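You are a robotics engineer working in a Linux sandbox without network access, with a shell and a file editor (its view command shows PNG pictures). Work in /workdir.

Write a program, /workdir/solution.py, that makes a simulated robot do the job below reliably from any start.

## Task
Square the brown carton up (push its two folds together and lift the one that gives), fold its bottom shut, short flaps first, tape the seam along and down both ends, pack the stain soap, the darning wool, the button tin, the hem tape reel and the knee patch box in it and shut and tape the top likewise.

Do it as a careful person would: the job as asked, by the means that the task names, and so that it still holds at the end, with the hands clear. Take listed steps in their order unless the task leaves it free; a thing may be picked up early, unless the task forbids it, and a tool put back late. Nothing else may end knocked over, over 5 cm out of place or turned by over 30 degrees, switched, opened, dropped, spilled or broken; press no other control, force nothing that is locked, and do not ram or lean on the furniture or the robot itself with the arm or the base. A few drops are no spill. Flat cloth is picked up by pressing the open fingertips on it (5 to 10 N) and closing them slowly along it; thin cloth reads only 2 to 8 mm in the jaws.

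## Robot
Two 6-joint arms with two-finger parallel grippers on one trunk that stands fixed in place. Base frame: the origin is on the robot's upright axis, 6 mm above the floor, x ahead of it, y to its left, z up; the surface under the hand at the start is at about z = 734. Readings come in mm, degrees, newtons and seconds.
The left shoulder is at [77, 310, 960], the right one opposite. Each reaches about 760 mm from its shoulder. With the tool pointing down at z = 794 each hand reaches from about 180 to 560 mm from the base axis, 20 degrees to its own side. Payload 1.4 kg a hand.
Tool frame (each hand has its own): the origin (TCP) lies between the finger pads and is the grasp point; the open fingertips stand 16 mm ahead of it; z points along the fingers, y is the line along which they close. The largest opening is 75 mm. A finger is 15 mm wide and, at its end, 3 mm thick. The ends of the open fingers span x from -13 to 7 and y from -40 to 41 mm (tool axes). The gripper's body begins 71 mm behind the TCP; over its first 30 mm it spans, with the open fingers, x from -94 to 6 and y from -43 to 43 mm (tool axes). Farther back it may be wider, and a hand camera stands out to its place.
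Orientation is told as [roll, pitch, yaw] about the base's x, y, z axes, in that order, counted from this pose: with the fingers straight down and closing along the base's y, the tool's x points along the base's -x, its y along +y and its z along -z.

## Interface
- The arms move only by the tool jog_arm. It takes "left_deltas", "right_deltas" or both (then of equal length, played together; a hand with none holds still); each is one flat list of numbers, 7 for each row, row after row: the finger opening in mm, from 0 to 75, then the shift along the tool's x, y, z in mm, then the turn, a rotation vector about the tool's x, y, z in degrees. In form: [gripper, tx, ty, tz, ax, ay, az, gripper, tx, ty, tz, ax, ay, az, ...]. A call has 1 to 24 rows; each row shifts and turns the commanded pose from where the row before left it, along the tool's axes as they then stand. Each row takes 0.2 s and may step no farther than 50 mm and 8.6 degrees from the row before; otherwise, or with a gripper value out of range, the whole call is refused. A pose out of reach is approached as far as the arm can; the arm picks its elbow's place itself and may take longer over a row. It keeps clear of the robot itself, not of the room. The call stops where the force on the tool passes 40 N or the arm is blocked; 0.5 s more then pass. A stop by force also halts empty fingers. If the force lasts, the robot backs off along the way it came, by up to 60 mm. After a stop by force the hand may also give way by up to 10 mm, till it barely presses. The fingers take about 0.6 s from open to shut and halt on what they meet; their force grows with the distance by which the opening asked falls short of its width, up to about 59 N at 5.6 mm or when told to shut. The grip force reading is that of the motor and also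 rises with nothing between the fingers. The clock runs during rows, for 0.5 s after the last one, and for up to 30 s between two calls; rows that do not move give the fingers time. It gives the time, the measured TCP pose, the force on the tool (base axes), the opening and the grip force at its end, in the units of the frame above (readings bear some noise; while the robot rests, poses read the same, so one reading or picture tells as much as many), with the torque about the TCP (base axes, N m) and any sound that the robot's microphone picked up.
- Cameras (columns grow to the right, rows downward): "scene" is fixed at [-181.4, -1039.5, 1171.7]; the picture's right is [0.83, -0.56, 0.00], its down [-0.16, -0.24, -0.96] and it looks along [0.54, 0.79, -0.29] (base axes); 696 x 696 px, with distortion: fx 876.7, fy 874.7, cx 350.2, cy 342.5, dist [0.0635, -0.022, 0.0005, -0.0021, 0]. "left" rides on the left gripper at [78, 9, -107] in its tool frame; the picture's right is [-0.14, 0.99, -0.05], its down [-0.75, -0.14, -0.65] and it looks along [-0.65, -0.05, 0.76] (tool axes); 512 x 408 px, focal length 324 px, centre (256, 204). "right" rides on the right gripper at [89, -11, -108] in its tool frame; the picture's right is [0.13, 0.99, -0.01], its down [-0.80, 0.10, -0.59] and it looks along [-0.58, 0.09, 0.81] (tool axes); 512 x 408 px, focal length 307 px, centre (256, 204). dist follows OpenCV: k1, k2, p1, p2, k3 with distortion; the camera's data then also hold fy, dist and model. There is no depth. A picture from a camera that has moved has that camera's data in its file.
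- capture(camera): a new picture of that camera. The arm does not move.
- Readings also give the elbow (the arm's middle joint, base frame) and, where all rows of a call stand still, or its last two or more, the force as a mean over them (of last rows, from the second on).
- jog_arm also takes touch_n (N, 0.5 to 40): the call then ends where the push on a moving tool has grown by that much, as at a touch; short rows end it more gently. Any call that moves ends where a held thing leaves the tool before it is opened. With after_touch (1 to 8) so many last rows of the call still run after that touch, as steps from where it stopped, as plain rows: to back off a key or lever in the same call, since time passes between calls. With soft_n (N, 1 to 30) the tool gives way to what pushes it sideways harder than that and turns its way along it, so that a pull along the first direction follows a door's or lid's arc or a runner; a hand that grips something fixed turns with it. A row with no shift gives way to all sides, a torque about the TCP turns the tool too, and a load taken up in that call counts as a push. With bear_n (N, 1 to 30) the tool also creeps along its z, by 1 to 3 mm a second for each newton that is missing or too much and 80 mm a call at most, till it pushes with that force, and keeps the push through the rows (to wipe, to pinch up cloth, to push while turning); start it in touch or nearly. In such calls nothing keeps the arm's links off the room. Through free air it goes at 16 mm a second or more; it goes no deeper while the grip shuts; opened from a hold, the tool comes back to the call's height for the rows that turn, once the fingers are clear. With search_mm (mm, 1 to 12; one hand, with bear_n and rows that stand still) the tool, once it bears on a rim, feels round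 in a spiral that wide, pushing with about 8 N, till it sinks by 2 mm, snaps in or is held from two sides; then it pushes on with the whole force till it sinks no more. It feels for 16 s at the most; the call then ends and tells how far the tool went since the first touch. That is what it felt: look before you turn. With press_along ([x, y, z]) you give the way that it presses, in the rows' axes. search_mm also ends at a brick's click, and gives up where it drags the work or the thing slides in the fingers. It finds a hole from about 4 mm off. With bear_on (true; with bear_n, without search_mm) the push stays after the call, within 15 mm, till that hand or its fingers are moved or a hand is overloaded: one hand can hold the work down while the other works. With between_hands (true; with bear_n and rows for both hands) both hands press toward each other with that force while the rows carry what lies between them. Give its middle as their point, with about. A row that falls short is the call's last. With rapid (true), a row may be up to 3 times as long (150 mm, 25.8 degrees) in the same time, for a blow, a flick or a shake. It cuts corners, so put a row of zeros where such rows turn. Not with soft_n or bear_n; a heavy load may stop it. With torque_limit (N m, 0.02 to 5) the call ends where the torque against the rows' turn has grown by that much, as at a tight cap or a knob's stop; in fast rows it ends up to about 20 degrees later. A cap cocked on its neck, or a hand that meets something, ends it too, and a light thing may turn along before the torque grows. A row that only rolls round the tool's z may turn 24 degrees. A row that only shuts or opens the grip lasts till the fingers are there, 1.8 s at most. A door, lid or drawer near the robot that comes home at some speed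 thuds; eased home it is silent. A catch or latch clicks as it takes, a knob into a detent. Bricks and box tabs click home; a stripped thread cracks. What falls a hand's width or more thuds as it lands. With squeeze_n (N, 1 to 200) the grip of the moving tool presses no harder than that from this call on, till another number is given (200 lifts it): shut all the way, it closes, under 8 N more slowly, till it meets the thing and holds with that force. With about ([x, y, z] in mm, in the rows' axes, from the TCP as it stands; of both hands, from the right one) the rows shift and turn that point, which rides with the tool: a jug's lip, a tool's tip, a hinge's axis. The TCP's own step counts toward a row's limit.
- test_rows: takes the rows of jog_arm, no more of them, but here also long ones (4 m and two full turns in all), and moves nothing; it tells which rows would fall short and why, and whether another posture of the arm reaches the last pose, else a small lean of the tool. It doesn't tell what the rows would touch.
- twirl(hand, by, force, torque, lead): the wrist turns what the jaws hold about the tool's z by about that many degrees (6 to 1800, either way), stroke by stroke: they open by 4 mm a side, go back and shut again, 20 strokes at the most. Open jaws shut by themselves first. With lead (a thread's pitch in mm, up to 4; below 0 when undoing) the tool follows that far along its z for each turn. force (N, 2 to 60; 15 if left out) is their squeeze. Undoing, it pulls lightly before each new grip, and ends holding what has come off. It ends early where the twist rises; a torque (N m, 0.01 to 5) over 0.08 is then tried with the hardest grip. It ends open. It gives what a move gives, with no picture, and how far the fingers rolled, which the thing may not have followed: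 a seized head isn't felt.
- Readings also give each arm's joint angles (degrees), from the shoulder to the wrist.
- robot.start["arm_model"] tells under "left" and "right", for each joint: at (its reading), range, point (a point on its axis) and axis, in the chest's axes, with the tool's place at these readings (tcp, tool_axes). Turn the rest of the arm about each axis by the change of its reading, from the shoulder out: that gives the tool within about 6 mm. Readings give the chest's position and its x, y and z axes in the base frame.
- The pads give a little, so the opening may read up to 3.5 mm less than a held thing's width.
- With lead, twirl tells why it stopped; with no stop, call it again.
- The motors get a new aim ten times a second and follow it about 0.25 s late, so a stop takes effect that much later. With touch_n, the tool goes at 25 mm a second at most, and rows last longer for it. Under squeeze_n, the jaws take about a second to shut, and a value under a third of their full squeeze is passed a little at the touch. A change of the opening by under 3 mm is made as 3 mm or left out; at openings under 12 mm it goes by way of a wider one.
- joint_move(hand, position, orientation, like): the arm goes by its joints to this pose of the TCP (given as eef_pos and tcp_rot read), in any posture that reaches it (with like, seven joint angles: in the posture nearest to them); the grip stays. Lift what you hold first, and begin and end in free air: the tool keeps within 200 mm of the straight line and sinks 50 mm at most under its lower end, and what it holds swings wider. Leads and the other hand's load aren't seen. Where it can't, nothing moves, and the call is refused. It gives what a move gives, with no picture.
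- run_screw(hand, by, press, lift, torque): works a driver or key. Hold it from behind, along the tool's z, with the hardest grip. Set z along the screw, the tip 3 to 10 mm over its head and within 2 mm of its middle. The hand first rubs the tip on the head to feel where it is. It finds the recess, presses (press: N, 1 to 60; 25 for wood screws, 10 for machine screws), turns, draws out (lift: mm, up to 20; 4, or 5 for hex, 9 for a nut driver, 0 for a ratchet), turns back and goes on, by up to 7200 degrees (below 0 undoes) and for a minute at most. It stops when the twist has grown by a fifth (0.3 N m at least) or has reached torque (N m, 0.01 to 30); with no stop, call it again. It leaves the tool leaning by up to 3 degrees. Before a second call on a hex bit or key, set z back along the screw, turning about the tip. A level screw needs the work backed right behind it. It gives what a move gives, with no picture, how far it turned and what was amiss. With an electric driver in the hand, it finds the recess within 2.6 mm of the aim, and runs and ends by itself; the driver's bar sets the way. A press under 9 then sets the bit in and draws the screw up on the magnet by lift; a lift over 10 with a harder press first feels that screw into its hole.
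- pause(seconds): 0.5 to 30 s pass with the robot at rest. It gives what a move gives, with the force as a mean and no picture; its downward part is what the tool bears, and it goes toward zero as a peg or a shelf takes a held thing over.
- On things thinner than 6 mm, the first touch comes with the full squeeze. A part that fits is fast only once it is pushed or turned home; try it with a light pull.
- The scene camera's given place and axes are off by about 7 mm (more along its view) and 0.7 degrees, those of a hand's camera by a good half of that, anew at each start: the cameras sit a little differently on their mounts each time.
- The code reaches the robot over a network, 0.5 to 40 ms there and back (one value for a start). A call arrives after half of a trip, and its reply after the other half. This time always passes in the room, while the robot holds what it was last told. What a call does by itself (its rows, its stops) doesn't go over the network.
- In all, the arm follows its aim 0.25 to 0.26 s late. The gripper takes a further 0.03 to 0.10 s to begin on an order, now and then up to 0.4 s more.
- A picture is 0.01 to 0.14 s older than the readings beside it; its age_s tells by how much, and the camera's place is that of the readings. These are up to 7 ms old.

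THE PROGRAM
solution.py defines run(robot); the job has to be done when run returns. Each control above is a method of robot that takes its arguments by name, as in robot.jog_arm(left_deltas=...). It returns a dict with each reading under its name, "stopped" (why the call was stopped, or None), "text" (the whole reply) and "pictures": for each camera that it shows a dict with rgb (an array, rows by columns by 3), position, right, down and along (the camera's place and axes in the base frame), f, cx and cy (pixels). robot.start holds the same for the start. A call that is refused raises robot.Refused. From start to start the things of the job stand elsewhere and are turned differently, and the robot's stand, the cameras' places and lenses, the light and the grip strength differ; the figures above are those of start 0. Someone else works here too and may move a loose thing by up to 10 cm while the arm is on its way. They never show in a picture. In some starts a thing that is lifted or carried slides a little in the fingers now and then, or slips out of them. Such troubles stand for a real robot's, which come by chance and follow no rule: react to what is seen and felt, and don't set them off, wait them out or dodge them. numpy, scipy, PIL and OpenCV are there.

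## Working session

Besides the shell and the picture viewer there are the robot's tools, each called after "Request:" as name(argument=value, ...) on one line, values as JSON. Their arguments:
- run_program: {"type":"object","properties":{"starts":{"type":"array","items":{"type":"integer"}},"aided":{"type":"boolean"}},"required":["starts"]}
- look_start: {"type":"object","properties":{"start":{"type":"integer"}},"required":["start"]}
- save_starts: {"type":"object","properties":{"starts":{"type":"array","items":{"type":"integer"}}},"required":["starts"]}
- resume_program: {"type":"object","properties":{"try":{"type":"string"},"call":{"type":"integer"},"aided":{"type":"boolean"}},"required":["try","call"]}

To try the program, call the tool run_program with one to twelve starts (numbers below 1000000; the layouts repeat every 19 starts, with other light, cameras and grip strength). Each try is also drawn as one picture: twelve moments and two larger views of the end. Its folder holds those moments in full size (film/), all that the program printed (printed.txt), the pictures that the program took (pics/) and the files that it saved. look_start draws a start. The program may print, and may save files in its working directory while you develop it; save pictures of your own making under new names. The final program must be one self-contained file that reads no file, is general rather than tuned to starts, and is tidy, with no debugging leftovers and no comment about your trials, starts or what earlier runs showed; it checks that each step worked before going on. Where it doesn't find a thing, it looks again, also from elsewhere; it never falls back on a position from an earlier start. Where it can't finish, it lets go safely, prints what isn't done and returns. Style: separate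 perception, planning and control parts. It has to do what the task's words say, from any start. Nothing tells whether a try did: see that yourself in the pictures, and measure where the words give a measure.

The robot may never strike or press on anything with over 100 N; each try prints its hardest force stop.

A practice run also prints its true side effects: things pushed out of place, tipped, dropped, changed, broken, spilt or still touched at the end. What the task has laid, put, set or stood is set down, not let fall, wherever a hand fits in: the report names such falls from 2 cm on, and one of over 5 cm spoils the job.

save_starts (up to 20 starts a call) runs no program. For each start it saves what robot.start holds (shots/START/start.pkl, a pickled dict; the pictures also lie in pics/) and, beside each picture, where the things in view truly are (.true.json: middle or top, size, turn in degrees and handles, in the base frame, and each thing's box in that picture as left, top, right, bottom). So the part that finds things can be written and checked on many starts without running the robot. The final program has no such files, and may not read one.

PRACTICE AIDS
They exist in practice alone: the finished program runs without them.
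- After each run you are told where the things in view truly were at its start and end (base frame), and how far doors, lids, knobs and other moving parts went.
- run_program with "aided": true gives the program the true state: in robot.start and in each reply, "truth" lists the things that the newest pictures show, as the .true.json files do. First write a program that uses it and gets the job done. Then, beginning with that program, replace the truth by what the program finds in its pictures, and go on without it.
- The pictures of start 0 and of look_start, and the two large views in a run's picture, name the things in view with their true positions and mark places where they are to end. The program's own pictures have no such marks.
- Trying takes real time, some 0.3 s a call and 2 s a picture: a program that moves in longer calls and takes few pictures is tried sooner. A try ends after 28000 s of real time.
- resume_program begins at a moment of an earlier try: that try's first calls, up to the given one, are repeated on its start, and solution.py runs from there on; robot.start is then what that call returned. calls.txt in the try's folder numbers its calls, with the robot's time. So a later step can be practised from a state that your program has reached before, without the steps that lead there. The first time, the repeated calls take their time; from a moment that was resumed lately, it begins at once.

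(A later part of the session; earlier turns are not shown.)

```bash
cd /workdir; ls; ls src dev; wc -l src/*.py
```

```text
dev
pics
runs
shots
solution.py
src
start0
view
dev:
__pycache__
bot.py
c1.py
c2.py
c3.py
c4.py
c5.py
c6.py
c7.py
c8.py
c9.py
cal7.npy
cam.py
e1.py
e10.py
e11.py
e2.py
e3.py
e4.py
e5.py
e6.py
e7.py
e8.py
e9.py
f1.py
f2.py
f3.py
f4.py
f5.py
f6.py
g1.py
kin.py
lab.py
last
lay.py
montage.py
pics.py
plan.py
s1.py
s2.py
s3.py
states
use

src:
00_head.py
10_arm.py
20_things.py
50_paths.py
70_control.py
  128 src/00_head.py
   87 src/10_arm.py
   44 src/20_things.py
   81 src/50_paths.py
  139 src/70_control.py
  479 total
```

```bash
cd /workdir; cat src/00_head.py src/10_arm.py src/20_things.py
```

```text
"""Square, close, tape, pack and seal a carton with a two-armed robot.

Units are mm, degrees and newtons. Poses are 4 x 4 matrices in the base frame;
most functions also take stacks of them.
"""
from collections import namedtuple
from dataclasses import dataclass, field, replace

import cv2
import numpy as np
from scipy.spatial.transform import Rotation

# ============================================================== geometry

X, Y, Z = np.eye(3)
inv = np.linalg.inv


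def vec(*parts):
    return np.stack(np.broadcast_arrays(*parts), -1).astype(float)


def norm(v):
    return np.linalg.norm(v, axis=-1)


def unit(v):
    return v / norm(v)[..., None]


def cos(angle):
    return np.cos(np.radians(angle))


def sin(angle):
    return np.sin(np.radians(angle))


def atan2(y, x):
    return np.degrees(np.arctan2(y, x))


def acos(x):
    return np.degrees(np.arccos(np.clip(x, -1, 1)))


def wrap(angle, period=360):
    return (angle + period / 2) % period - period / 2


def shift(*v):
    """Pose that shifts by a vector, or by x, y, z."""
    v = np.asarray(v[0], float) if len(v) == 1 else vec(*v)
    pose = np.tile(np.eye(4), v.shape[:-1] + (1, 1))
    pose[..., :3, 3] = v
    return pose


def turn(axis, angle):
    """Pose that turns about the axis 'x', 'y' or 'z'."""
    i, j = {'x': (1, 2), 'y': (2, 0), 'z': (0, 1)}[axis]
    pose = np.tile(np.eye(4), np.shape(angle) + (1, 1))
    pose[..., i, i] = pose[..., j, j] = cos(angle)
    pose[..., j, i] = sin(angle)
    pose[..., i, j] = -pose[..., j, i]
    return pose


def spin(rotvec):
    """Pose that turns by a rotation vector."""
    rotvec = np.array(rotvec, float)
    pose = np.tile(np.eye(4), rotvec.shape[:-1] + (1, 1))
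    axes = Rotation.from_rotvec(rotvec.reshape(-1, 3), degrees=True).as_matrix()
    pose[..., :3, :3] = axes.reshape(rotvec.shape + (3,))
    return pose


def rotvec_of(pose):
    axes = np.array(pose[..., :3, :3]).reshape(-1, 3, 3)
    return Rotation.from_matrix(axes).as_rotvec(degrees=True).reshape(pose.shape[:-2] + (3,))


def frame(origin, z, x):
    """Pose with its z along z and its x as near to x as can be."""
    origin, z, x = np.broadcast_arrays(origin, z, x)
    z = unit(z)
    y = unit(np.cross(z, x))
    pose = shift(origin)
    pose[..., :3, :3] = np.stack([np.cross(y, z), y, z], -1)
    return pose


def place(pose):
    return pose[..., :3, 3]


def axis(pose, name):
    return pose[..., :3, 'xyz'.index(name)]


def heading(pose):
    return atan2(pose[..., 1, 0], pose[..., 0, 0])


def apply(pose, points):
    """One point, or rows of points, carried from the pose's frame into the outer one."""
    points = np.asarray(points, float)
    if points.ndim == 1:
        return pose[..., :3, :3] @ points + place(pose)
    return points @ np.swapaxes(pose[..., :3, :3], -1, -2) + pose[..., None, :3, 3]


def between(a, b, s):
    """Poses at the fractions s of the straight way from a to b."""
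    s = np.asarray(s, float)[..., None]
    return shift(s * (place(b) - place(a))) @ a @ spin(s * rotvec_of(inv(a) @ b))


Block = namedtuple('Block', 'pose half')


def block_distance(points, blocks):
    """Signed distance from each point to the nearest block."""
    nearest = np.full(points.shape[:-1], np.inf)
    for pose, half in blocks:
        d = np.abs((points - place(pose)[..., None, :]) @ pose[..., :3, :3]) - half
        nearest = np.minimum(nearest, norm(np.maximum(d, 0)) + np.minimum(d.max(-1), 0))
    return nearest
# ============================================================== model: arms

HANDS = ('left', 'right')
OTHER = {'left': 'right', 'right': 'left'}
SHOULDER = {'left': vec(60, 300, 960), 'right': vec(60, -300, 960)}
LINKS = (((0, 0, 0), 'z'), ((20, 0, 0), 'y'), ((0, 0, 264), 'y'),
         ((245, 0, 60), 'y'), ((74, 0, 0), 'z'), ((0, 0, 0), 'x'))
FLANGE = shift(166.3, 0, -44) @ turn('y', 90)
LOWEST = vec(-140, -88, -66, -88, -88, -118)
HIGHEST = vec(140, 118, 85, 88, 88, 118)
STIFFNESS = np.radians(vec(80, 80, 80, 10, 10, 10))    # N m for each degree of lag
FRICTION = vec(.25, 1.15, 1.0, 1.15, .7, .8)           # lag that overcomes a joint's friction
FLEX = vec(0, .03, .02, .35, .25, .3)                  # unread bending, degrees for each N m
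PLAY = vec(.18, .15, .15, .06, .18, 0)                 # unread backlash
TIP = vec(-6, 0, 16)                                   # shut fingertips, in the tool frame
STAND = Block(shift(-28, 0, 660), vec(200, 447, 200))


def chain(hand, q):
    """Poses of the six joints and of the tool."""
    poses = [shift(SHOULDER[hand])]
    for k, (offset, name) in enumerate(LINKS):
        poses.append(poses[-1] @ shift(offset) @ turn(name, q[..., k]))
    return poses[1:] + [poses[-1] @ FLANGE]


def forward(hand, q):
    return chain(hand, q)[-1]


def inverse(hand, tool):
    """Joint angles with the elbow up; beyond reach the elbow is past its range."""
    wrist = tool @ inv(FLANGE)
    w = place(wrist) - SHOULDER[hand]
    q1 = atan2(w[..., 1], w[..., 0])
    m = turn('z', -q1) @ wrist
    pitch = atan2(-m[..., 2, 0], m[..., 0, 0])
    q5 = 90 - acos(m[..., 1, 0])
    q6 = atan2(-m[..., 1, 2], m[..., 1, 1])
    out = norm(w[..., :2]) - 20 - 74 * cos(pitch)
    up = w[..., 2] + 74 * sin(pitch)
    upper, fore, span = 264, np.hypot(245, 60), np.hypot(out, up)
    q2 = 90 - atan2(up, out) - acos((upper**2 + span**2 - fore**2) / (2 * upper * span))
    q3 = 90 + atan2(60, 245) - acos((upper**2 + fore**2 - span**2) / (2 * upper * fore))
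    q3 = q3 - np.maximum(span - upper - fore, 0)
    return vec(q1, q2, q3, pitch - q2 - q3, q5, q6)


def joint_room(q):
    return np.minimum(q - LOWEST, HIGHEST - q).min(-1)


def levers(poses, point):
    """Joint torques (6 x 3, N m) of unit forces at a point."""
    return np.stack([np.cross(axis(pose, name), point - place(pose))
                     for pose, (_, name) in zip(poses, LINKS)], -2) / 1000


def true_joints(hand, read, lag, zero):
    """Joint angles of the links, given those of the motors and their lag behind the command."""
    poses = chain(hand, read)
    at = [place(pose) for pose in poses]
    weights = (((at[1] + at[2]) / 2, 12.8), ((at[2] + at[3]) / 2, 8.8), (at[4], 4.4),
               (apply(poses[5], (40, 0, 0)), 3.9), (apply(poses[6], (-30, 0, -90)), 6.9))
    torque = -STIFFNESS * lag
    for link, (point, weight) in enumerate(weights, 1):
        torque = torque - weight * levers(poses, point)[..., 2] * (np.arange(6) <= link)
    return read + zero + FLEX * torque + PLAY * np.tanh(torque / vec(.2, .2, .2, .05, .05, .05))


def hand_balls(hand, opening, tips=False):
    """Balls (x, y, z, radius) that cover a hand and its camera, in the tool frame."""
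    finger = [(-5, 2, 10, 5)] * tips + [(-7, 3, -15, 8), (-14, 5, -38, 13), (-10, 5, -60, 14), (-42, 5, -58, 14)]
    balls = [(x, side * (opening / 2 + y), z, r) for side in (1, -1) for x, y, z, r in finger]
    balls += [(x, y, -80, 12) for x in (-84, -58, -31, -4) for y in (-33, 0, 33)]
    balls += [(-44, 0, -120, 32), (-44, 0, -166, 38), (50, 0, -118, 8), (15, 0, -128, 8),
              (87, 8 if hand == 'left' else -10, -107, 20)]
    return np.array(balls, float)


def arm_balls(hand, q, carried):
    """Centres and radii of balls that cover the arm and the balls that its tool carries."""
    poses = chain(hand, q)
    elbow, wrist = place(poses[2]), place(poses[3])
    links = [apply(poses[4], (0, 0, 60))] + [wrist + s * (elbow - wrist) for s in (0, .25, .5, .75, 1)]
    centres = np.concatenate([apply(poses[6], carried[:, :3]), np.stack(links, -2)], -2)
    return centres, np.r_[carried[:, 3], 36, 40, 38, 38, 45, 55]
# ============================================================== model: carton

LENGTH, WIDTH, HEIGHT, FLAP, BOARD = 220, 150, 101.4, 75, 3.5
SHORT, LONG = (0, 2), (1, 3)


@dataclass(frozen=True)
class Carton:
    """Frame at the middle of the walls, x along the long ones, z toward the end being worked on.

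    Walls 0 to 3 face +x, +y, -x, -y. A flap's angle is 0 in line with its wall and 90 when shut.
    """
    pose: np.ndarray
    corner: float = 90.0
    upper: tuple = (0, 0, 0, 0)
    lower: tuple = (0, 0, 0, 0)

    def wall(self, k):
        """Frame in the middle of a wall: y outward, z as the carton's."""
        side = WIDTH / 2 * vec(cos(self.corner), sin(self.corner), 0)
        own = shift(side) if k % 2 else shift(LENGTH / 2, 0, 0) @ turn('z', self.corner - 180)
        return self.pose @ turn('z', 180 * (k // 2)) @ own @ shift(0, BOARD / 2, 0)

    def flap(self, k, angle=None, lower=False):
        """Frame on the middle of a flap's crease: y out of its outer face, z toward its free edge."""
        if angle is None:
            angle = (self.lower if lower else self.upper)[k]
        rise = HEIGHT / 2 - (0 if k % 2 else 4)
        return self.wall(k) @ turn('y', 180 * lower) @ shift(0, 0, rise) @ turn('x', angle)

    def wall_block(self, k):
        return Block(self.wall(k), vec((LENGTH if k % 2 else WIDTH) / 2, BOARD / 2, HEIGHT / 2 - (0 if k % 2 else 4)))

    def flap_block(self, k, angle=None, lower=False):
        return Block(self.flap(k, angle, lower) @ shift(0, 0, FLAP / 2),
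                     vec((LENGTH if k % 2 else WIDTH) / 2 - 3, BOARD / 2, FLAP / 2))

    def blocks(self, without=()):
        return ([self.wall_block(k) for k in range(4)]
                + [self.flap_block(k, lower=True) for k in range(4)]
                + [self.flap_block(k) for k in range(4) if k not in without])

    def folded(self, flaps, angle):
        return replace(self, upper=tuple(angle if k in flaps else a for k, a in enumerate(self.upper)))
```

```bash
cd /workdir; cat src/50_paths.py src/70_control.py
```

```text
# ============================================================== planning: free paths

class Trouble(Exception):
    """A step that could not be done."""


@dataclass
class Space:
    """What one arm has to keep clear of."""
    hand: str
    carried: np.ndarray
    floor: float
    blocks: list
    other: tuple = None

    def clearance(self, q):
        centres, radii = arm_balls(self.hand, q, self.carried)
        gap = np.minimum(centres[..., 2] - self.floor, block_distance(centres, [STAND, *self.blocks]))
        if self.other is not None:
            there, size = self.other
            squares = (centres**2).sum(-1)[..., None] + (there**2).sum(-1)[..., None, :]
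            apart = np.sqrt(np.abs(squares - 2 * centres @ np.swapaxes(there, -1, -2))) - size
            gap = np.minimum(gap, apart.min(-1) - 15)
        return (gap - radii).min(-1)

    def ease(self, tools, enough=15):
        """The lesser of the joints' room (degrees) and the clearance (mm) at each tool pose."""
        q = inverse(self.hand, tools)
        return np.minimum(np.minimum(joint_room(q) - 3, self.clearance(q)), enough)


def best_of(score, spread, start=0, rounds=9, count=160):
    """Parameters with the highest score, and that score, by a narrowing random search."""
    rng = np.random.default_rng(0)
    spread = np.array(spread, float)
    kept = np.atleast_2d(start + 0 * spread)
    for k in range(rounds):
        size = count * (3 if k == 0 else 1)
        trials = kept[rng.integers(len(kept), size=size)] + rng.normal(size=(size, len(spread))) * spread * .62**k
        trials = np.r_[kept, trials]
        scores = score(trials)
        kept = trials[np.argsort(-scores)[:rounds + 1 - k]]
    return kept[0], scores.max()


def free_path(space, start, goal, wanted=25):
    """Joint angles at the corners of a clear path, by two growing trees."""
    reach = vec(8, 8, 7, 5, 4, 3)
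    ends = space.clearance(np.array([start, goal])) - 2

    def clear(a, b):
        q = np.linspace(a, b, int(norm((b - a) * reach) / 10) + 2)
        need = np.minimum(ends[0] + .12 * norm((q - start) * reach), ends[1] + .12 * norm((q - goal) * reach))
        return (space.clearance(q) >= np.minimum(need, wanted)).all()

    def straighten(path):
        kept, k = [path[0]], 0
        while k < len(path) - 1:
            k = next((j for j in range(len(path) - 1, k + 1, -1) if clear(path[k], path[j])), k + 1)
            kept.append(path[k])
        return kept

    if clear(start, goal):
        return [start, goal]
    rng = np.random.default_rng(0)
    trees = ([[start]], [[goal]])
    for k in range(1500):
        target = start + rng.random() * (goal - start) + rng.normal(size=6) * min(8 + k / 4, 45)
        target = np.clip(target, LOWEST + 6, HIGHEST - 6)
        branch = min(trees[k % 2], key=lambda b: norm((b[-1] - target) * reach))
        step = target - branch[-1]
        new = branch[-1] + step * min(1, rng.uniform(40, 200) / norm(step * reach))
        if not clear(branch[-1], new):
            continue
        trees[k % 2].append(branch + [new])
        facing = min(trees[1 - k % 2], key=lambda b: norm((b[-1] - new) * reach))
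        if clear(new, facing[-1]):
            path = straighten(branch + [new] + facing[::-1])
            path = [q for a, b in zip(path, path[1:]) for q in np.linspace(a, b, 4, endpoint=False)] + path[-1:]
            return straighten(path[::-1])[::1 if k % 2 else -1]
    raise Trouble(f'the {space.hand} arm has no clear way')
# ============================================================== control: arms

class Arm:
    """One soft arm: its calibration, where it is meant to be and what was last commanded."""

    def __init__(self, hand, reading):
        self.hand = hand
        self.zero = np.zeros(6)
        self.opening = 75.0
        self.push = np.zeros(3)         # force that the tool is to exert at its working point
        self.point = TIP
        self.load = (np.zeros(3), 0.0)  # centre and weight of what it carries
        self.held = np.zeros((0, 4))    # balls that cover what it carries
        self.note(reading)
        self.command = self.read_pose
        self.slack = np.zeros(6)
        self.aim = self.pose

    def note(self, reading):
        side = 1 if self.hand == 'right' else -1
        q = reading[f'{self.hand}_joint angles']
        self.read = vec(side * q[0], q[1], q[3] - 90, q[4], side * (90 - q[5]), side * q[6])
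        roll, pitch, yaw = reading[f'{self.hand}_tcp_rot']
        self.read_pose = (shift(reading[f'{self.hand}_eef_pos']) @ turn('z', yaw) @ turn('y', pitch)
                          @ turn('x', roll) @ turn('y', 180))
        self.gap = reading[f'{self.hand}_opening']

    @property
    def lag(self):
        return inverse(self.hand, self.command) - self.read

    @property
    def joints(self):
        return true_joints(self.hand, self.read, self.lag, self.zero)

    @property
    def pose(self):
        return forward(self.hand, self.joints)

    @property
    def force(self):
        """Force exerted at the working point, from the joints' lag."""
        poses = chain(self.hand, self.read)
        per_newton = levers(poses, apply(poses[6], self.point)) / (STIFFNESS * FRICTION)[:, None]
        return np.linalg.lstsq(per_newton, (self.lag - self.slack) / FRICTION, rcond=None)[0]

    def balls(self, opening=None, tips=True):
        return np.r_[hand_balls(self.hand, self.opening if opening is None else opening, tips), self.held]

    def row(self, aim, opening, push):
        """The row that brings the tool to aim, leading it by friction, load and the wanted push."""
        q = inverse(self.hand, aim)
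        self.slack = np.clip(self.slack + 3 * (q - inverse(self.hand, self.aim)), -FRICTION, FRICTION)
        poses = chain(self.hand, q)
        centre, weight = self.load
        torque = levers(poses, apply(aim, self.point)) @ push + levers(poses, apply(aim, centre)) @ Z * weight
        lead = self.slack + torque / STIFFNESS
        motors = 2 * q - true_joints(self.hand, q, lead, self.zero) + lead
        command = forward(self.hand, np.clip(motors, LOWEST + .5, HIGHEST - .5))
        step = inv(self.command) @ command
        step = between(np.eye(4), step, 1 / max(1, norm(place(step)) / 49, norm(rotvec_of(step)) / 8.4))
        self.aim, self.opening, self.push, self.command = aim, opening, push, self.command @ step
        return [float(x) for x in (opening, *place(step), *rotvec_of(step))]

    def restart(self):
        """After a stop the robot counts rows from where the arm stands."""
        self.command, self.slack, self.push = self.read_pose, np.zeros(6), np.zeros(3)
        self.aim = self.pose


Move = namedtuple('Move', 'poses opening push', defaults=(None, None, None))


class Motion:
    """Plays tool paths on the robot."""

    def __init__(self, robot):
        self.robot = robot
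        self.arms = {hand: Arm(hand, robot.start) for hand in HANDS}

    def note(self, reply):
        for arm in self.arms.values():
            arm.note(reply)

    def wait(self, seconds):
        self.note(self.robot.pause(seconds=seconds))

    def play(self, moves, pace=10, rows=1, rest=0):
        """Lead each hand through its Move's poses, pace mm a row, in at least so many rows a stretch."""
        tracks = {}
        stretches = max(1 if m.poses is None else len(np.reshape(m.poses, (-1, 4, 4))) for m in moves.values())
        for hand, move in moves.items():
            arm = self.arms[hand]
            now = (arm.aim, arm.opening, arm.push)
            tracks[hand] = [np.concatenate([[old], np.broadcast_to(old if new is None else new, (stretches, *np.shape(old)))])
                            for old, new in zip(now, move)]
        steps = []
        for k in range(stretches):
            changes = [inv(poses[k]) @ poses[k + 1] for poses, _, _ in tracks.values()]
            count = int(np.ceil(max(rows, *(max(norm(place(c)) / pace, norm(rotvec_of(c)) / min(pace / 3, 5.5))
                                            for c in changes))))
            for s in np.arange(1, count + 1) / count:
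                steps.append({hand: (between(poses[k], poses[k + 1], s), (1 - s) * gaps[k] + s * gaps[k + 1],
                                     (1 - s) * pushes[k] + s * pushes[k + 1])
                              for hand, (poses, gaps, pushes) in tracks.items()})
        for hand in moves:
            if joint_room(inverse(hand, np.array([step[hand][0] for step in steps]))).min() < -2:
                raise Trouble(f'the {hand} arm cannot reach')
        steps += steps[-1:] * rest
        for first in range(0, len(steps), 24):
            reply = self.robot.jog_arm(**{
                f'{hand}_deltas': [x for step in steps[first:first + 24] for x in self.arms[hand].row(*step[hand])]
                for hand in moves})
            self.note(reply)
            if reply['stopped'] or 'out of reach' in reply['text']:
                for hand in moves:
                    self.arms[hand].restart()
                raise Trouble(f"a move was cut short ({reply['stopped'] or 'out of reach'})")

    def move(self, hand, poses=None, opening=None, push=None, **timing):
        self.play({hand: Move(poses, opening, push)}, **timing)

    def space(self, hand, floor, blocks, opening=None, tips=True, alone=False):
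        other = self.arms[OTHER[hand]]
        there = None if alone else arm_balls(other.hand, other.joints, other.balls())
        return Space(hand, self.arms[hand].balls(opening, tips), floor, blocks, there)

    def travel(self, space, goal, opening=None, pace=32):
        """Go through free air to a tool pose."""
        hand = space.hand
        corners = free_path(space, inverse(hand, self.arms[hand].aim), inverse(hand, goal))
        way = []
        for a, b in zip(corners, corners[1:]):
            fine = forward(hand, np.linspace(a, b, 11))
            changes = inv(fine[:-1]) @ fine[1:]
            count = int(10.5 * max(norm(place(changes)).max(), 6 * norm(rotvec_of(changes)).max()) / pace) + 4
            speed = np.minimum(np.minimum(np.arange(count), np.arange(count)[::-1]) + 1, 4)
            way += [a + s * (b - a) for s in np.cumsum(speed) / speed.sum()]
        self.move(hand, forward(hand, np.array(way)), opening, pace=40, rest=1)
```

```bash
cd /workdir; cat dev/lab.py; cat dev/f2.py; cat dev/f4.py
```

```text
"""dev harness: loads src/*.py into one namespace, adds truth, marks, dry runs"""
import glob,sys,os,pickle,json
for _f in sorted(glob.glob('/workdir/src/*.py')): exec(compile(open(_f).read(),_f,'exec'))
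np.set_printoptions(precision=1,suppress=True,linewidth=200)
I=lambda v:np.round(v).astype(int)
WALLS=('right','back','left','front')
class Spy:
    def __init__(s,robot): s.rb=robot;s.start=robot.start;s.r=dict(robot.start);s.n=0;s.Refused=getattr(robot,'Refused',KeyError);s.seen={};s.P=print;s.up(s.r)
    def up(s,r):
        s.T={t['name'].replace('brown carton ',''):t for t in r.get('truth',[])};s.seen.update(s.T)
    def __getattr__(s,name):
        def f(**k):
            r=getattr(s.rb,name)(**k);s.n+=1;s.r.update(r);s.up(s.r)
            ex=[l for l in r['text'].split('\n') if l and not l.startswith(('time','left_','right_','chest','left joints allow','right joints allow','taken'))]
            if ex: s.P('  #',s.n,ex)
            return r
        return f
class Lab(Motion):
    def __init__(s,robot,name=None):
        s.spy=Spy(robot);super().__init__(s.spy);s.dry=type(robot).__name__=='Dry';s.f=sys.stdout if s.dry else open('log.txt','w');s.spy.P=s.P
        s.L,s.R=s.arms['left'],s.arms['right'];s.v={};s.tz=748
        s.fixed=[Block(shift(474,135,771)@turn('z',-74),vec(95,145,23)),Block(shift(823,-141,880)@turn('z',0),vec(90,230,130))];s.gun=[Block(shift(508,-522,777)@turn('z',-21),vec(154,63,29))]
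        st=pickle.load(open('/workdir/dev/states/%s.pkl'%name,'rb')) if name else None
        if isinstance(st,dict):
            for h in HANDS: s.arms[h].__dict__.update(st['arms'][h])
            s.spy.n=st['n'];s.v=st['v'];s.spy.seen={**st['seen'],**s.spy.seen}
        else:
            for h,y in zip(HANDS,np.load('/workdir/dev/cal7.npy').reshape(2,-1)):
                a=s.arms[h];a.zero=y[:6]
                if st: p,R=st[0][h];a.command=frame(p,R[:,2],R[:,0]);a.slack=st[2][h];a.opening=st[3][h];s.spy.n=st[4]
                a.aim=a.pose
    def P(s,*a): print(*a,file=s.f,flush=True)
    def mark(s,name):
        s.wait(.5)
        if s.dry: return
        pickle.dump(dict(arms={h:a.__dict__ for h,a in s.arms.items()},n=s.spy.n,v=s.v,seen=s.spy.seen,r={k:v for k,v in s.spy.r.items() if k!='pictures'}),open('/workdir/dev/states/%s.pkl'%name,'wb'))
        s.P('MARK',name,os.path.basename(os.getcwd()),s.spy.n)
    def cap(s,*cs):
        for c in cs: s.spy.capture(camera=c)
    def carton(s): return true_carton(s.spy.T,s.spy.seen)
    def st(s,tag='',*hs):
        o=[]
        if not s.dry:
            c=s.carton();o=['C',I(place(c.pose)),'yaw %.0f tilt %.0f sq %.0f'%(heading(c.pose),acos(c.pose[2,2]),c.corner),'up',I(c.upper),'lo',I(c.lower)]
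        for h in hs:
            a=s.arms[h];o+=[h[0].upper()]+([I(apply(a.aim,a.point)),'q',I(inverse(h,a.aim))] if s.dry else ['dp',I(apply(a.pose,a.point)-apply(a.aim,a.point)),'F',a.force,'g',a.gap])
        s.P(s.spy.n,tag,*o)
def true_carton(T,seen):
    g=lambda n:seen.get(n,{}).get('now',0)
    th=[T[n]['now'] if n!='back wall' else 180-T[n]['now'] for n in('right wall','left wall','back wall') if n in T] or [g('right wall')]
    c=Carton(np.eye(4),float(np.mean(th)),tuple(g(w+' bottom flap') for w in WALLS),tuple(g(w+' top flap') for w in WALLS));A=[];B=[]
    for k,w in enumerate(WALLS):
        n='brown carton' if k==3 else w+' wall'
        if n in T: A.append(place(c.wall(k)));B.append(T[n]['centre'])
        for lo,e in enumerate((' bottom flap',' top flap')):
            if w+e in T: A+=[place(c.flap(k,None,lo)),place(c.flap_block(k,None,lo).pose)];B+=[T[w+e]['pivot'],T[w+e]['centre']]
    A,B=np.array(A),np.array(B);R=spin(Rotation.align_vectors(B-B.mean(0),A-A.mean(0))[0].as_rotvec(degrees=True));P=shift(B.mean(0))@R@shift(-A.mean(0))
    if P[2,2]<-.7: sw=lambda a:(a[2],a[1],a[0],a[3]);return Carton(P@turn('y',180),180-c.corner,sw(c.lower),sw(c.upper))
    return replace(c,pose=P)
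class Dry:
    def __init__(s,what):
        if str(what).isdigit():
            s.start=pickle.load(open(f'/workdir/shots/{what}/start.pkl','rb'));T={}
            for c in['scene','left','right']:
                for t in json.load(open(f'/workdir/shots/{what}/pics/000_{c}.true.json'))['things']: T.setdefault(t['name'],t)
            s.start['truth']=list(T.values());st=None
        else: st=pickle.load(open(f'/workdir/dev/states/{what}.pkl','rb'));s.start=st['r'] if isinstance(st,dict) else st[-1]
        s.c={h:Arm(h,s.start).command if st is None else st['arms'][h]['command'] if isinstance(st,dict) else frame(st[0][h][0],st[0][h][1][:,2],st[0][h][1][:,0]) for h in HANDS};s.r=dict(s.start)
    def reply(s,**k):
        r=s.r;r.update(text='',stopped=None,pictures={})
        for h in HANDS:
            for d in np.reshape(k.get(h+'_deltas',[]),(-1,7)):
                s.c[h]=T=s.c[h]@shift(d[1:4])@spin(d[4:]);a=inverse(h,T);g=1 if h=='right' else -1;r[h+'_opening']=max(d[0],3)
                r[h+'_eef_pos']=list(place(T));r[h+'_tcp_rot']=list(Rotation.from_matrix((T@turn('y',180))[:3,:3]).as_euler('xyz',degrees=True));r[h+'_joint angles']=[g*a[0],a[1],0,a[2]+90,a[3],90-g*a[4],g*a[5]]
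        return r
    jog_arm=pause=capture=reply
if __name__=='__main__':
    import importlib; getattr(importlib.import_module(sys.argv[1]),(sys.argv[3:] or ['run'])[0])(Dry(sys.argv[2]))
from lab import *
G=40
def fold_plan(b,h,c,k,top,mid,r=58):
    a0=c.upper[k];best=None
    def gap(A): return np.interp(A,[mid,mid+1,mid+20],[3,15,G])
    for side in(1,-1):
        def poses(x,A,out=0,side=side,like=None):
            A=np.asarray(A,float);x=x[...,None,:];grip=turn('y',180+x[...,1])@turn('z',90-90*side);A2=A if like is None else 0*A+like
            R=c.flap(k,np.minimum(A2,mid))@grip;R[...,:3,3]=0
            R=spin(x[...,2:5]*np.interp(A2,[mid,min(top,110)],[0,1])[...,None])@R
            p=place(c.flap(k,A)@shift(x[...,0],1.5,r+out))
            return shift(p)@R@shift(-TIP-side*Y*gap(A2)[...,None]/2)
        A1=np.linspace(a0,mid,3);A2=np.linspace(mid+8,top,5);B=b.fixed+c.blocks([k])
        s1=b.space(h,b.tz,B,G,tips=False,alone=True)
        s0=b.space(h,b.tz,B,4,tips=False,alone=True);own=Space(h,np.array([v for v in hand_balls(h,G) if v[2]<-30]),0,[c.flap_block(k,A2)])
        def score(x):
            P=poses(x,A2)
            return np.min(np.c_[s0.ease(poses(x,A1)),s1.ease(np.concatenate([poses(x,[a0],30),P],1)),own.ease(P)*2],1)-.02*abs(x[:,0])-.03*abs(x[:,1])-np.maximum(abs(x[:,0])-50,0)-.02*norm(x[:,2:]-x0[2:])
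        x0=np.r_[0,0,-mid*axis(c.flap(k),'x')]
        x,s=best_of(score,[25,25,15,15,25],x0)
        if best is None or s>best[0]: best=(s,x,poses)
    return (*best,gap)
def fold(b,h,k,top=125,mid=57):
    c=b.carton();s,x,poses,gap=fold_plan(b,h,c,k,top,mid);b.P('fold',h,k,'%.0f'%s,x);a0=c.upper[k];arm=b.arms[h];o=axis(c.wall(k),'y');w=1.4 if k%2 else 1
    way=lambda A:-(Z+o*np.interp(A,[20,48,57,90,130],[0,.33,.22,0,-.25])[:,None])
    b.travel(b.space(h,b.tz,b.fixed+b.gun+c.blocks(),40),poses(x,[a0],30)[0],40)
    b.move(h,poses(x,[a0]),pace=8);b.move(h,opening=0,rows=4,rest=2);b.st('pinched',h)
    S=np.linspace(a0,mid,6)[1:];b.move(h,poses(x,S),push=way(S)*np.linspace(3,7*w,5)[:,None],pace=6,rest=1);b.st('bent',h)
    b.move(h,poses(x,[mid+1]),15,rest=2)
    for i,a in enumerate(np.linspace(mid+1,top,int((top-mid)/5))[1:]):
        V=np.clip(-arm.force[2]+.7,5,11*w);b.move(h,poses(x,[a]),gap(a),push=V*way([a]),rows=2,pace=12)
        if i%2 or a==top: b.st('%.0f %.0f'%(a,V),h)
        if norm(place(arm.pose)-place(arm.aim))>22: break
    b.cap('scene');b.wait(5);b.st('dwell',h)
    P=poses(x,np.linspace(a,a-45,4)[1:],like=a);b.move(h,np.r_[P,shift(20*Z)@P[-1:]],push=arm.push*vec(.55,.2,0,0)[:,None],pace=6);b.st('back')
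def run(robot):
    b=Lab(robot,'stood');b.st()
    b.travel(b.space('left',b.tz,b.fixed+b.carton().blocks()),forward('left',vec(-15,-25,10,70,0,0)))
    fold(b,'right',0);b.mark('s0')
    fold(b,'right',2);b.wait(20);b.st();b.mark('s2')
from f2 import *
def carry(b,h,to,yaw):
    c=b.carton();best=None;S=np.linspace(0,1,5);p0=place(c.pose)
    d=wrap(yaw-heading(c.pose),180)
    for k in LONG:
      for by in(d,d-180*np.sign(d)):
        for flip in(0,180):
            def way(S,by=by): return shift(p0+S[:,None]*(vec(*to,p0[2])-p0))@turn('z',by*S)@shift(-p0)
            def grip(x,out=0,k=k,flip=flip): return c.flap(k,c.upper[k]+x[...,2])@shift(x[...,0],0,50+out)@turn('y',180+x[...,1])@turn('z',flip)@shift(-TIP)
            s0=b.space(h,b.tz,b.fixed+c.blocks([k]),40,tips=False,alone=True)
            def score(x): return np.min(np.c_[s0.ease(grip(x)),s0.ease(grip(x,35)),joint_room(inverse(h,way(S)@grip(x)[:,None]))-3],1)-.03*abs(x[:,0])-.03*abs(x[:,1])-.02*x[:,2]**2-np.maximum(abs(x[:,0])-70,0)
            x,s=best_of(score,[30,25,4],rounds=6);s-=abs(by)/40
            if best is None or s>best[0]: best=(s,x,grip,way,k,by)
    s,x,grip,way,k,by=best;b.P('carry',s,x,k,by)
    b.travel(b.space(h,b.tz,b.fixed+b.gun+c.blocks(),40),grip(x,35),40);b.move(h,grip(x),pace=8);b.move(h,opening=0,rows=4,rest=2);b.st('pinched',h)
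    b.move(h,way(np.linspace(0,1,9)[1:])@grip(x),pace=12,rest=2);b.st('there',h)
    b.move(h,opening=40,rows=3);b.move(h,way(S[-1:])@grip(x,40));b.cap('scene');b.st()
def run(robot):
    b=Lab(robot,'s2');carry(b,'right',(470,-215),172);b.mark('turned')
    if b.dry: c=b.carton();b.carton=lambda:replace(c,pose=shift(470,-215,874)@turn('z',172))
    for k in LONG: fold(b,'right',k,top=90)
    b.mark('long')
```

```bash
cd /workdir; cat dev/f5.py; cat dev/f6.py; cat dev/g1.py; cat dev/use dev/last; cat solution.py; cat dev/pics.py
```

```text
from f2 import *
from g1 import grasp,gunat,ROLLER
def lid(c):
    P=c.pose@shift(0,0,HEIGHT/2+BOARD/2);return P if P[0,0]<0 else P@turn('z',180)
def hold(b,along=0,a0=None,blocks=[]):
    h='left';c=b.carton();P=lid(c);a0=a0 or min(c.upper[1],c.upper[3]);r=67
    def geo(x,A,up=0):
        x=x[...,None,:];A=np.asarray(A,float);half=76.75-r*sin(A)+1.75*cos(A)
        return P@shift(along,0,r*cos(A)+1.75*sin(A)-1.75+up)@turn('z',180+x[...,0])@turn('y',90+x[...,1])@shift(-TIP),np.minimum(2*half/cos(x[...,0]),75)
    A=np.linspace(a0,90,3);sp=b.space(h,b.tz,b.fixed+blocks+c.blocks(range(4))+[c.flap_block(k,A) for k in LONG],40,alone=True);sp.carried=sp.carried[sp.carried[:,2]<-30]
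    x,s=best_of(lambda x:sp.ease(geo(x,A)[0]).min(1)-.15*abs(x[:,0]),[10,10],vec(-30,35));b.P('hold',s,x)
    T,g=geo(x,[a0],25);b.travel(b.space(h,b.tz,b.fixed+blocks+c.blocks(),75),T[0],min(75,g[0]+15));b.move(h,geo(x,[a0])[0],pace=6);b.st('on',h)
    for a in np.linspace(a0,90,6)[1:] if a0<89 else [90]:
        b.move(h,*geo(x,[a]),push=-Z*14*((a-a0+1)/(91-a0)),pace=4,rows=3);b.st('%.0f'%a,h)
def gunballs():
    B=[(x,-17.2,0,19) for x in(-140,-110,-80,-50)]+[(38.5+28*cos(a),7.5+28*sin(a),0,34) for a in range(0,360,60)]+[(x,y,z,14) for x,y in((141,-50),(128,-33),(105,-40)) for z in(-16,14)]
    return np.array(B,float)
def take(b,t=30,x=-50):
    h='right';G0=shift(508,-522,777)@turn('z',-21);g=grasp(t,x);T=G0@g;b.v['g']=g;arm=b.R
    b.travel(b.space(h,b.tz,b.fixed+b.gun+b.carton().blocks(),55),shift(70*Z)@T,55);b.move(h,T,pace=8,rest=1);b.move(h,opening=0,rows=4,rest=2);b.st('gun',h)
    B=gunballs();arm.held=np.c_[apply(inv(g),B[:,:3]),B[:,3]];arm.point=apply(inv(g),ROLLER)
    for w in(2,4,5): arm.load=(apply(inv(g),(15,-5,-3)),w);b.move(h,shift(2*w*Z)@T,rows=2)
    b.move(h,shift(90*Z)@T)
def gunst(b,tag):
    t=b.spy.T.get('red tape gun');b.st(tag,'right')
    if t: b.P('      gun err',I(t['centre']-place(b.R.pose@inv(b.v['g']))),'roller',I(apply(inv(lid(b.carton()))@b.R.pose,b.R.point)))
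def run(robot):
    b=Lab(robot,'turned')
    for k in LONG: fold(b,'right',k,top=82,mid=48)
    b.mark('long')
    if b.dry: c=b.carton();b.carton=lambda:c.folded(LONG,47)
    take(b);hold(b,0);b.cap('scene','left')
    if b.dry: b.carton=lambda:c.folded(LONG,90)
    c=b.carton();P=lid(c)
    b.travel(b.space('right',b.tz,b.fixed+c.blocks(),22),gunat(P,-150,10,28)@b.v['g'],pace=20);b.cap('scene');gunst(b,'ready');b.mark('ready')
from f5 import *
def longs(b,top=88,r=60):
    c=b.carton();ks=sorted(LONG,key=lambda k:place(c.wall(k))[1]);K=dict(right=ks[0],left=ks[1]);pose={};A=np.linspace(0,90,4)
    for h,k in K.items():
        o=axis(c.wall(k),'y')
        def poses(x,A,off=0,k=k,o=o): return shift(place(c.flap(k,np.asarray(A,float))@shift(0,BOARD/2+1+off,r)))@spin(x[...,None,:]*vec(1,1,1,0)[:x.shape[-1]] if 0 else x[...,None,:3])@frame(0*Z,-o-Z,-Z)@turn('z',x[...,None,3])@shift(-TIP)
        wall=Block(frame(place(c.pose)-o*300,o,Z),vec(900,900,300))
        sp=b.space(h,b.tz,b.fixed+c.blocks([k])+[wall],0,tips=False,alone=True);own=b.space(h,b.tz,[c.flap_block(k,A)],0,tips=False,alone=True)
        x,s=best_of(lambda x:np.min(np.c_[sp.ease(poses(x,A)),sp.ease(poses(x,[0],25)),1.5*own.ease(poses(x,A))],1)-.03*norm(x[:,:3]),[20,20,20,60]);b.P('longs',h,s,x)
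        pose[h]=lambda A,off=0,x=x,poses=poses:poses(x,A,off)
    for h,k in K.items(): b.travel(b.space(h,b.tz,b.fixed+b.gun+c.blocks()),pose[h]([c.upper[k]],25)[0],0)
    b.play({h:Move(pose[h]([c.upper[k]])) for h,k in K.items()},pace=6);b.st('on',*HANDS)
    for a in(8,16,26,38,50,62,75,top):
        F=np.interp(a,[0,10,50],[0,3.5,6.5])
        b.play({h:Move(pose[h]([a]),None,-F*axis(c.flap(k,a+(90-a)*.15),'y')) for h,k in K.items()},pace=4);b.st(a,*HANDS)
    b.cap('scene')
    b.play({h:Move(np.r_[pose[h]([70,55,45]),pose[h]([40],20)],None,b.arms[h].push*vec(.5,0,0,0)[:,None]) for h,k in K.items()},pace=6);b.st('back')
def run(robot):
    b=Lab(robot,'turned');longs(b);b.mark('long')
    if b.dry: c=b.carton();b.carton=lambda:c.folded(LONG,47)
    take(b);hold(b,0);b.cap('scene','left')
    if b.dry: b.carton=lambda:c.folded(LONG,90)
    c=b.carton();P=lid(c)
    b.travel(b.space('right',b.tz,b.fixed+c.blocks(),22),gunat(P,-150,10,28)@b.v['g'],pace=20);b.cap('scene');gunst(b,'ready');b.mark('ready')
from lab import *
ROLLER=vec(141.5,-50.5,0)
def grasp(t,x=-55,flip=0): return shift(x,-17.2,-5)@turn('y',180-t)@turn('z',flip)
def gunat(P,along,up,beta):
    """P: frame on the lid's middle, x = travel"""
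    return P@shift(along,0,up)@turn('y',beta)@frame(0*Z,Y,-Z)@shift(-ROLLER)
if __name__=='__main__':
  for flip,t0,ps in((0,45,(150,165,180,195,210)),(0,0,(180,200,220)),(180,10,(60,75,90,105,120,135,150,165,180))):
    for psi in ps:
      o=[]
      for bs in(0,15,25):
        def sc(x):
            x=x[:,None];sp=Space('right',hand_balls('right',22),745,[]);e=[]
            for z in(925,855):
                P=shift(x[...,0],x[...,1],z)@turn('z',psi);T=gunat(P,vec(-125,-125,125,125),vec(-50,12,12,-50),vec(bs,bs+20,48,48))@grasp(x[...,2],x[...,3],flip);e.append(sp.ease(T,30).min(1))
            x=x[:,0];pen=np.maximum(abs(x-vec(505,-215,20,-80))-vec(55,45,50,35),0).sum(1)
            return np.min(e,0)-pen
        x,s=best_of(sc,[30,30,20,20],vec(500,-210,t0,-60));o+=['|',bs,'%.0f'%s,I(x)]
      print(flip,psi,*o)
#!/bin/bash
printf "import sys; sys.path.insert(0,'/workdir/dev')\nfrom $1 import ${2:-run} as run\n" > /workdir/solution.py
#!/bin/bash
ls -d /workdir/runs/* | sort -V | tail -${1:-1} | head -1
import sys; sys.path.insert(0,'/workdir/dev')
from f6 import run as run
import sys,glob,os,subprocess
sys.path.insert(0,'/workdir/dev')
from montage import *
import argparse
ap=argparse.ArgumentParser();ap.add_argument('-r',default=None);ap.add_argument('-c',type=int,default=3);ap.add_argument('-w',type=int,default=512);ap.add_argument('-k',default='');ap.add_argument('-b',default=None);ap.add_argument('-s',default=':');ap.add_argument('-o',default='a')
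a=ap.parse_args()
d=glob.glob('/workdir/runs/%s_*'%a.r)[0] if a.r else subprocess.getoutput('/workdir/dev/last')
fs=sorted(glob.glob(d+'/pics/*.png'),key=lambda f:int(os.path.basename(f).split('_')[0]))
fs=[f for f in fs if '/000_' not in f and a.k in os.path.basename(f)]
fs=eval('fs[%s]'%a.s) if ':' in a.s else [fs[i] for i in eval('[%s]'%a.s)]
ims=[]
for f in fs:
    i=Image.open(f)
    if 'scene' in f:
        if a.b: i=i.crop(eval(a.b))
    else: i=i.rotate(180)
    ims.append(i.resize((a.w,int(a.w*i.height/i.width)),Image.LANCZOS))
montage(ims,a.c,'/workdir/view/%s.png'%a.o,1,[os.path.basename(f) for f in fs])
```

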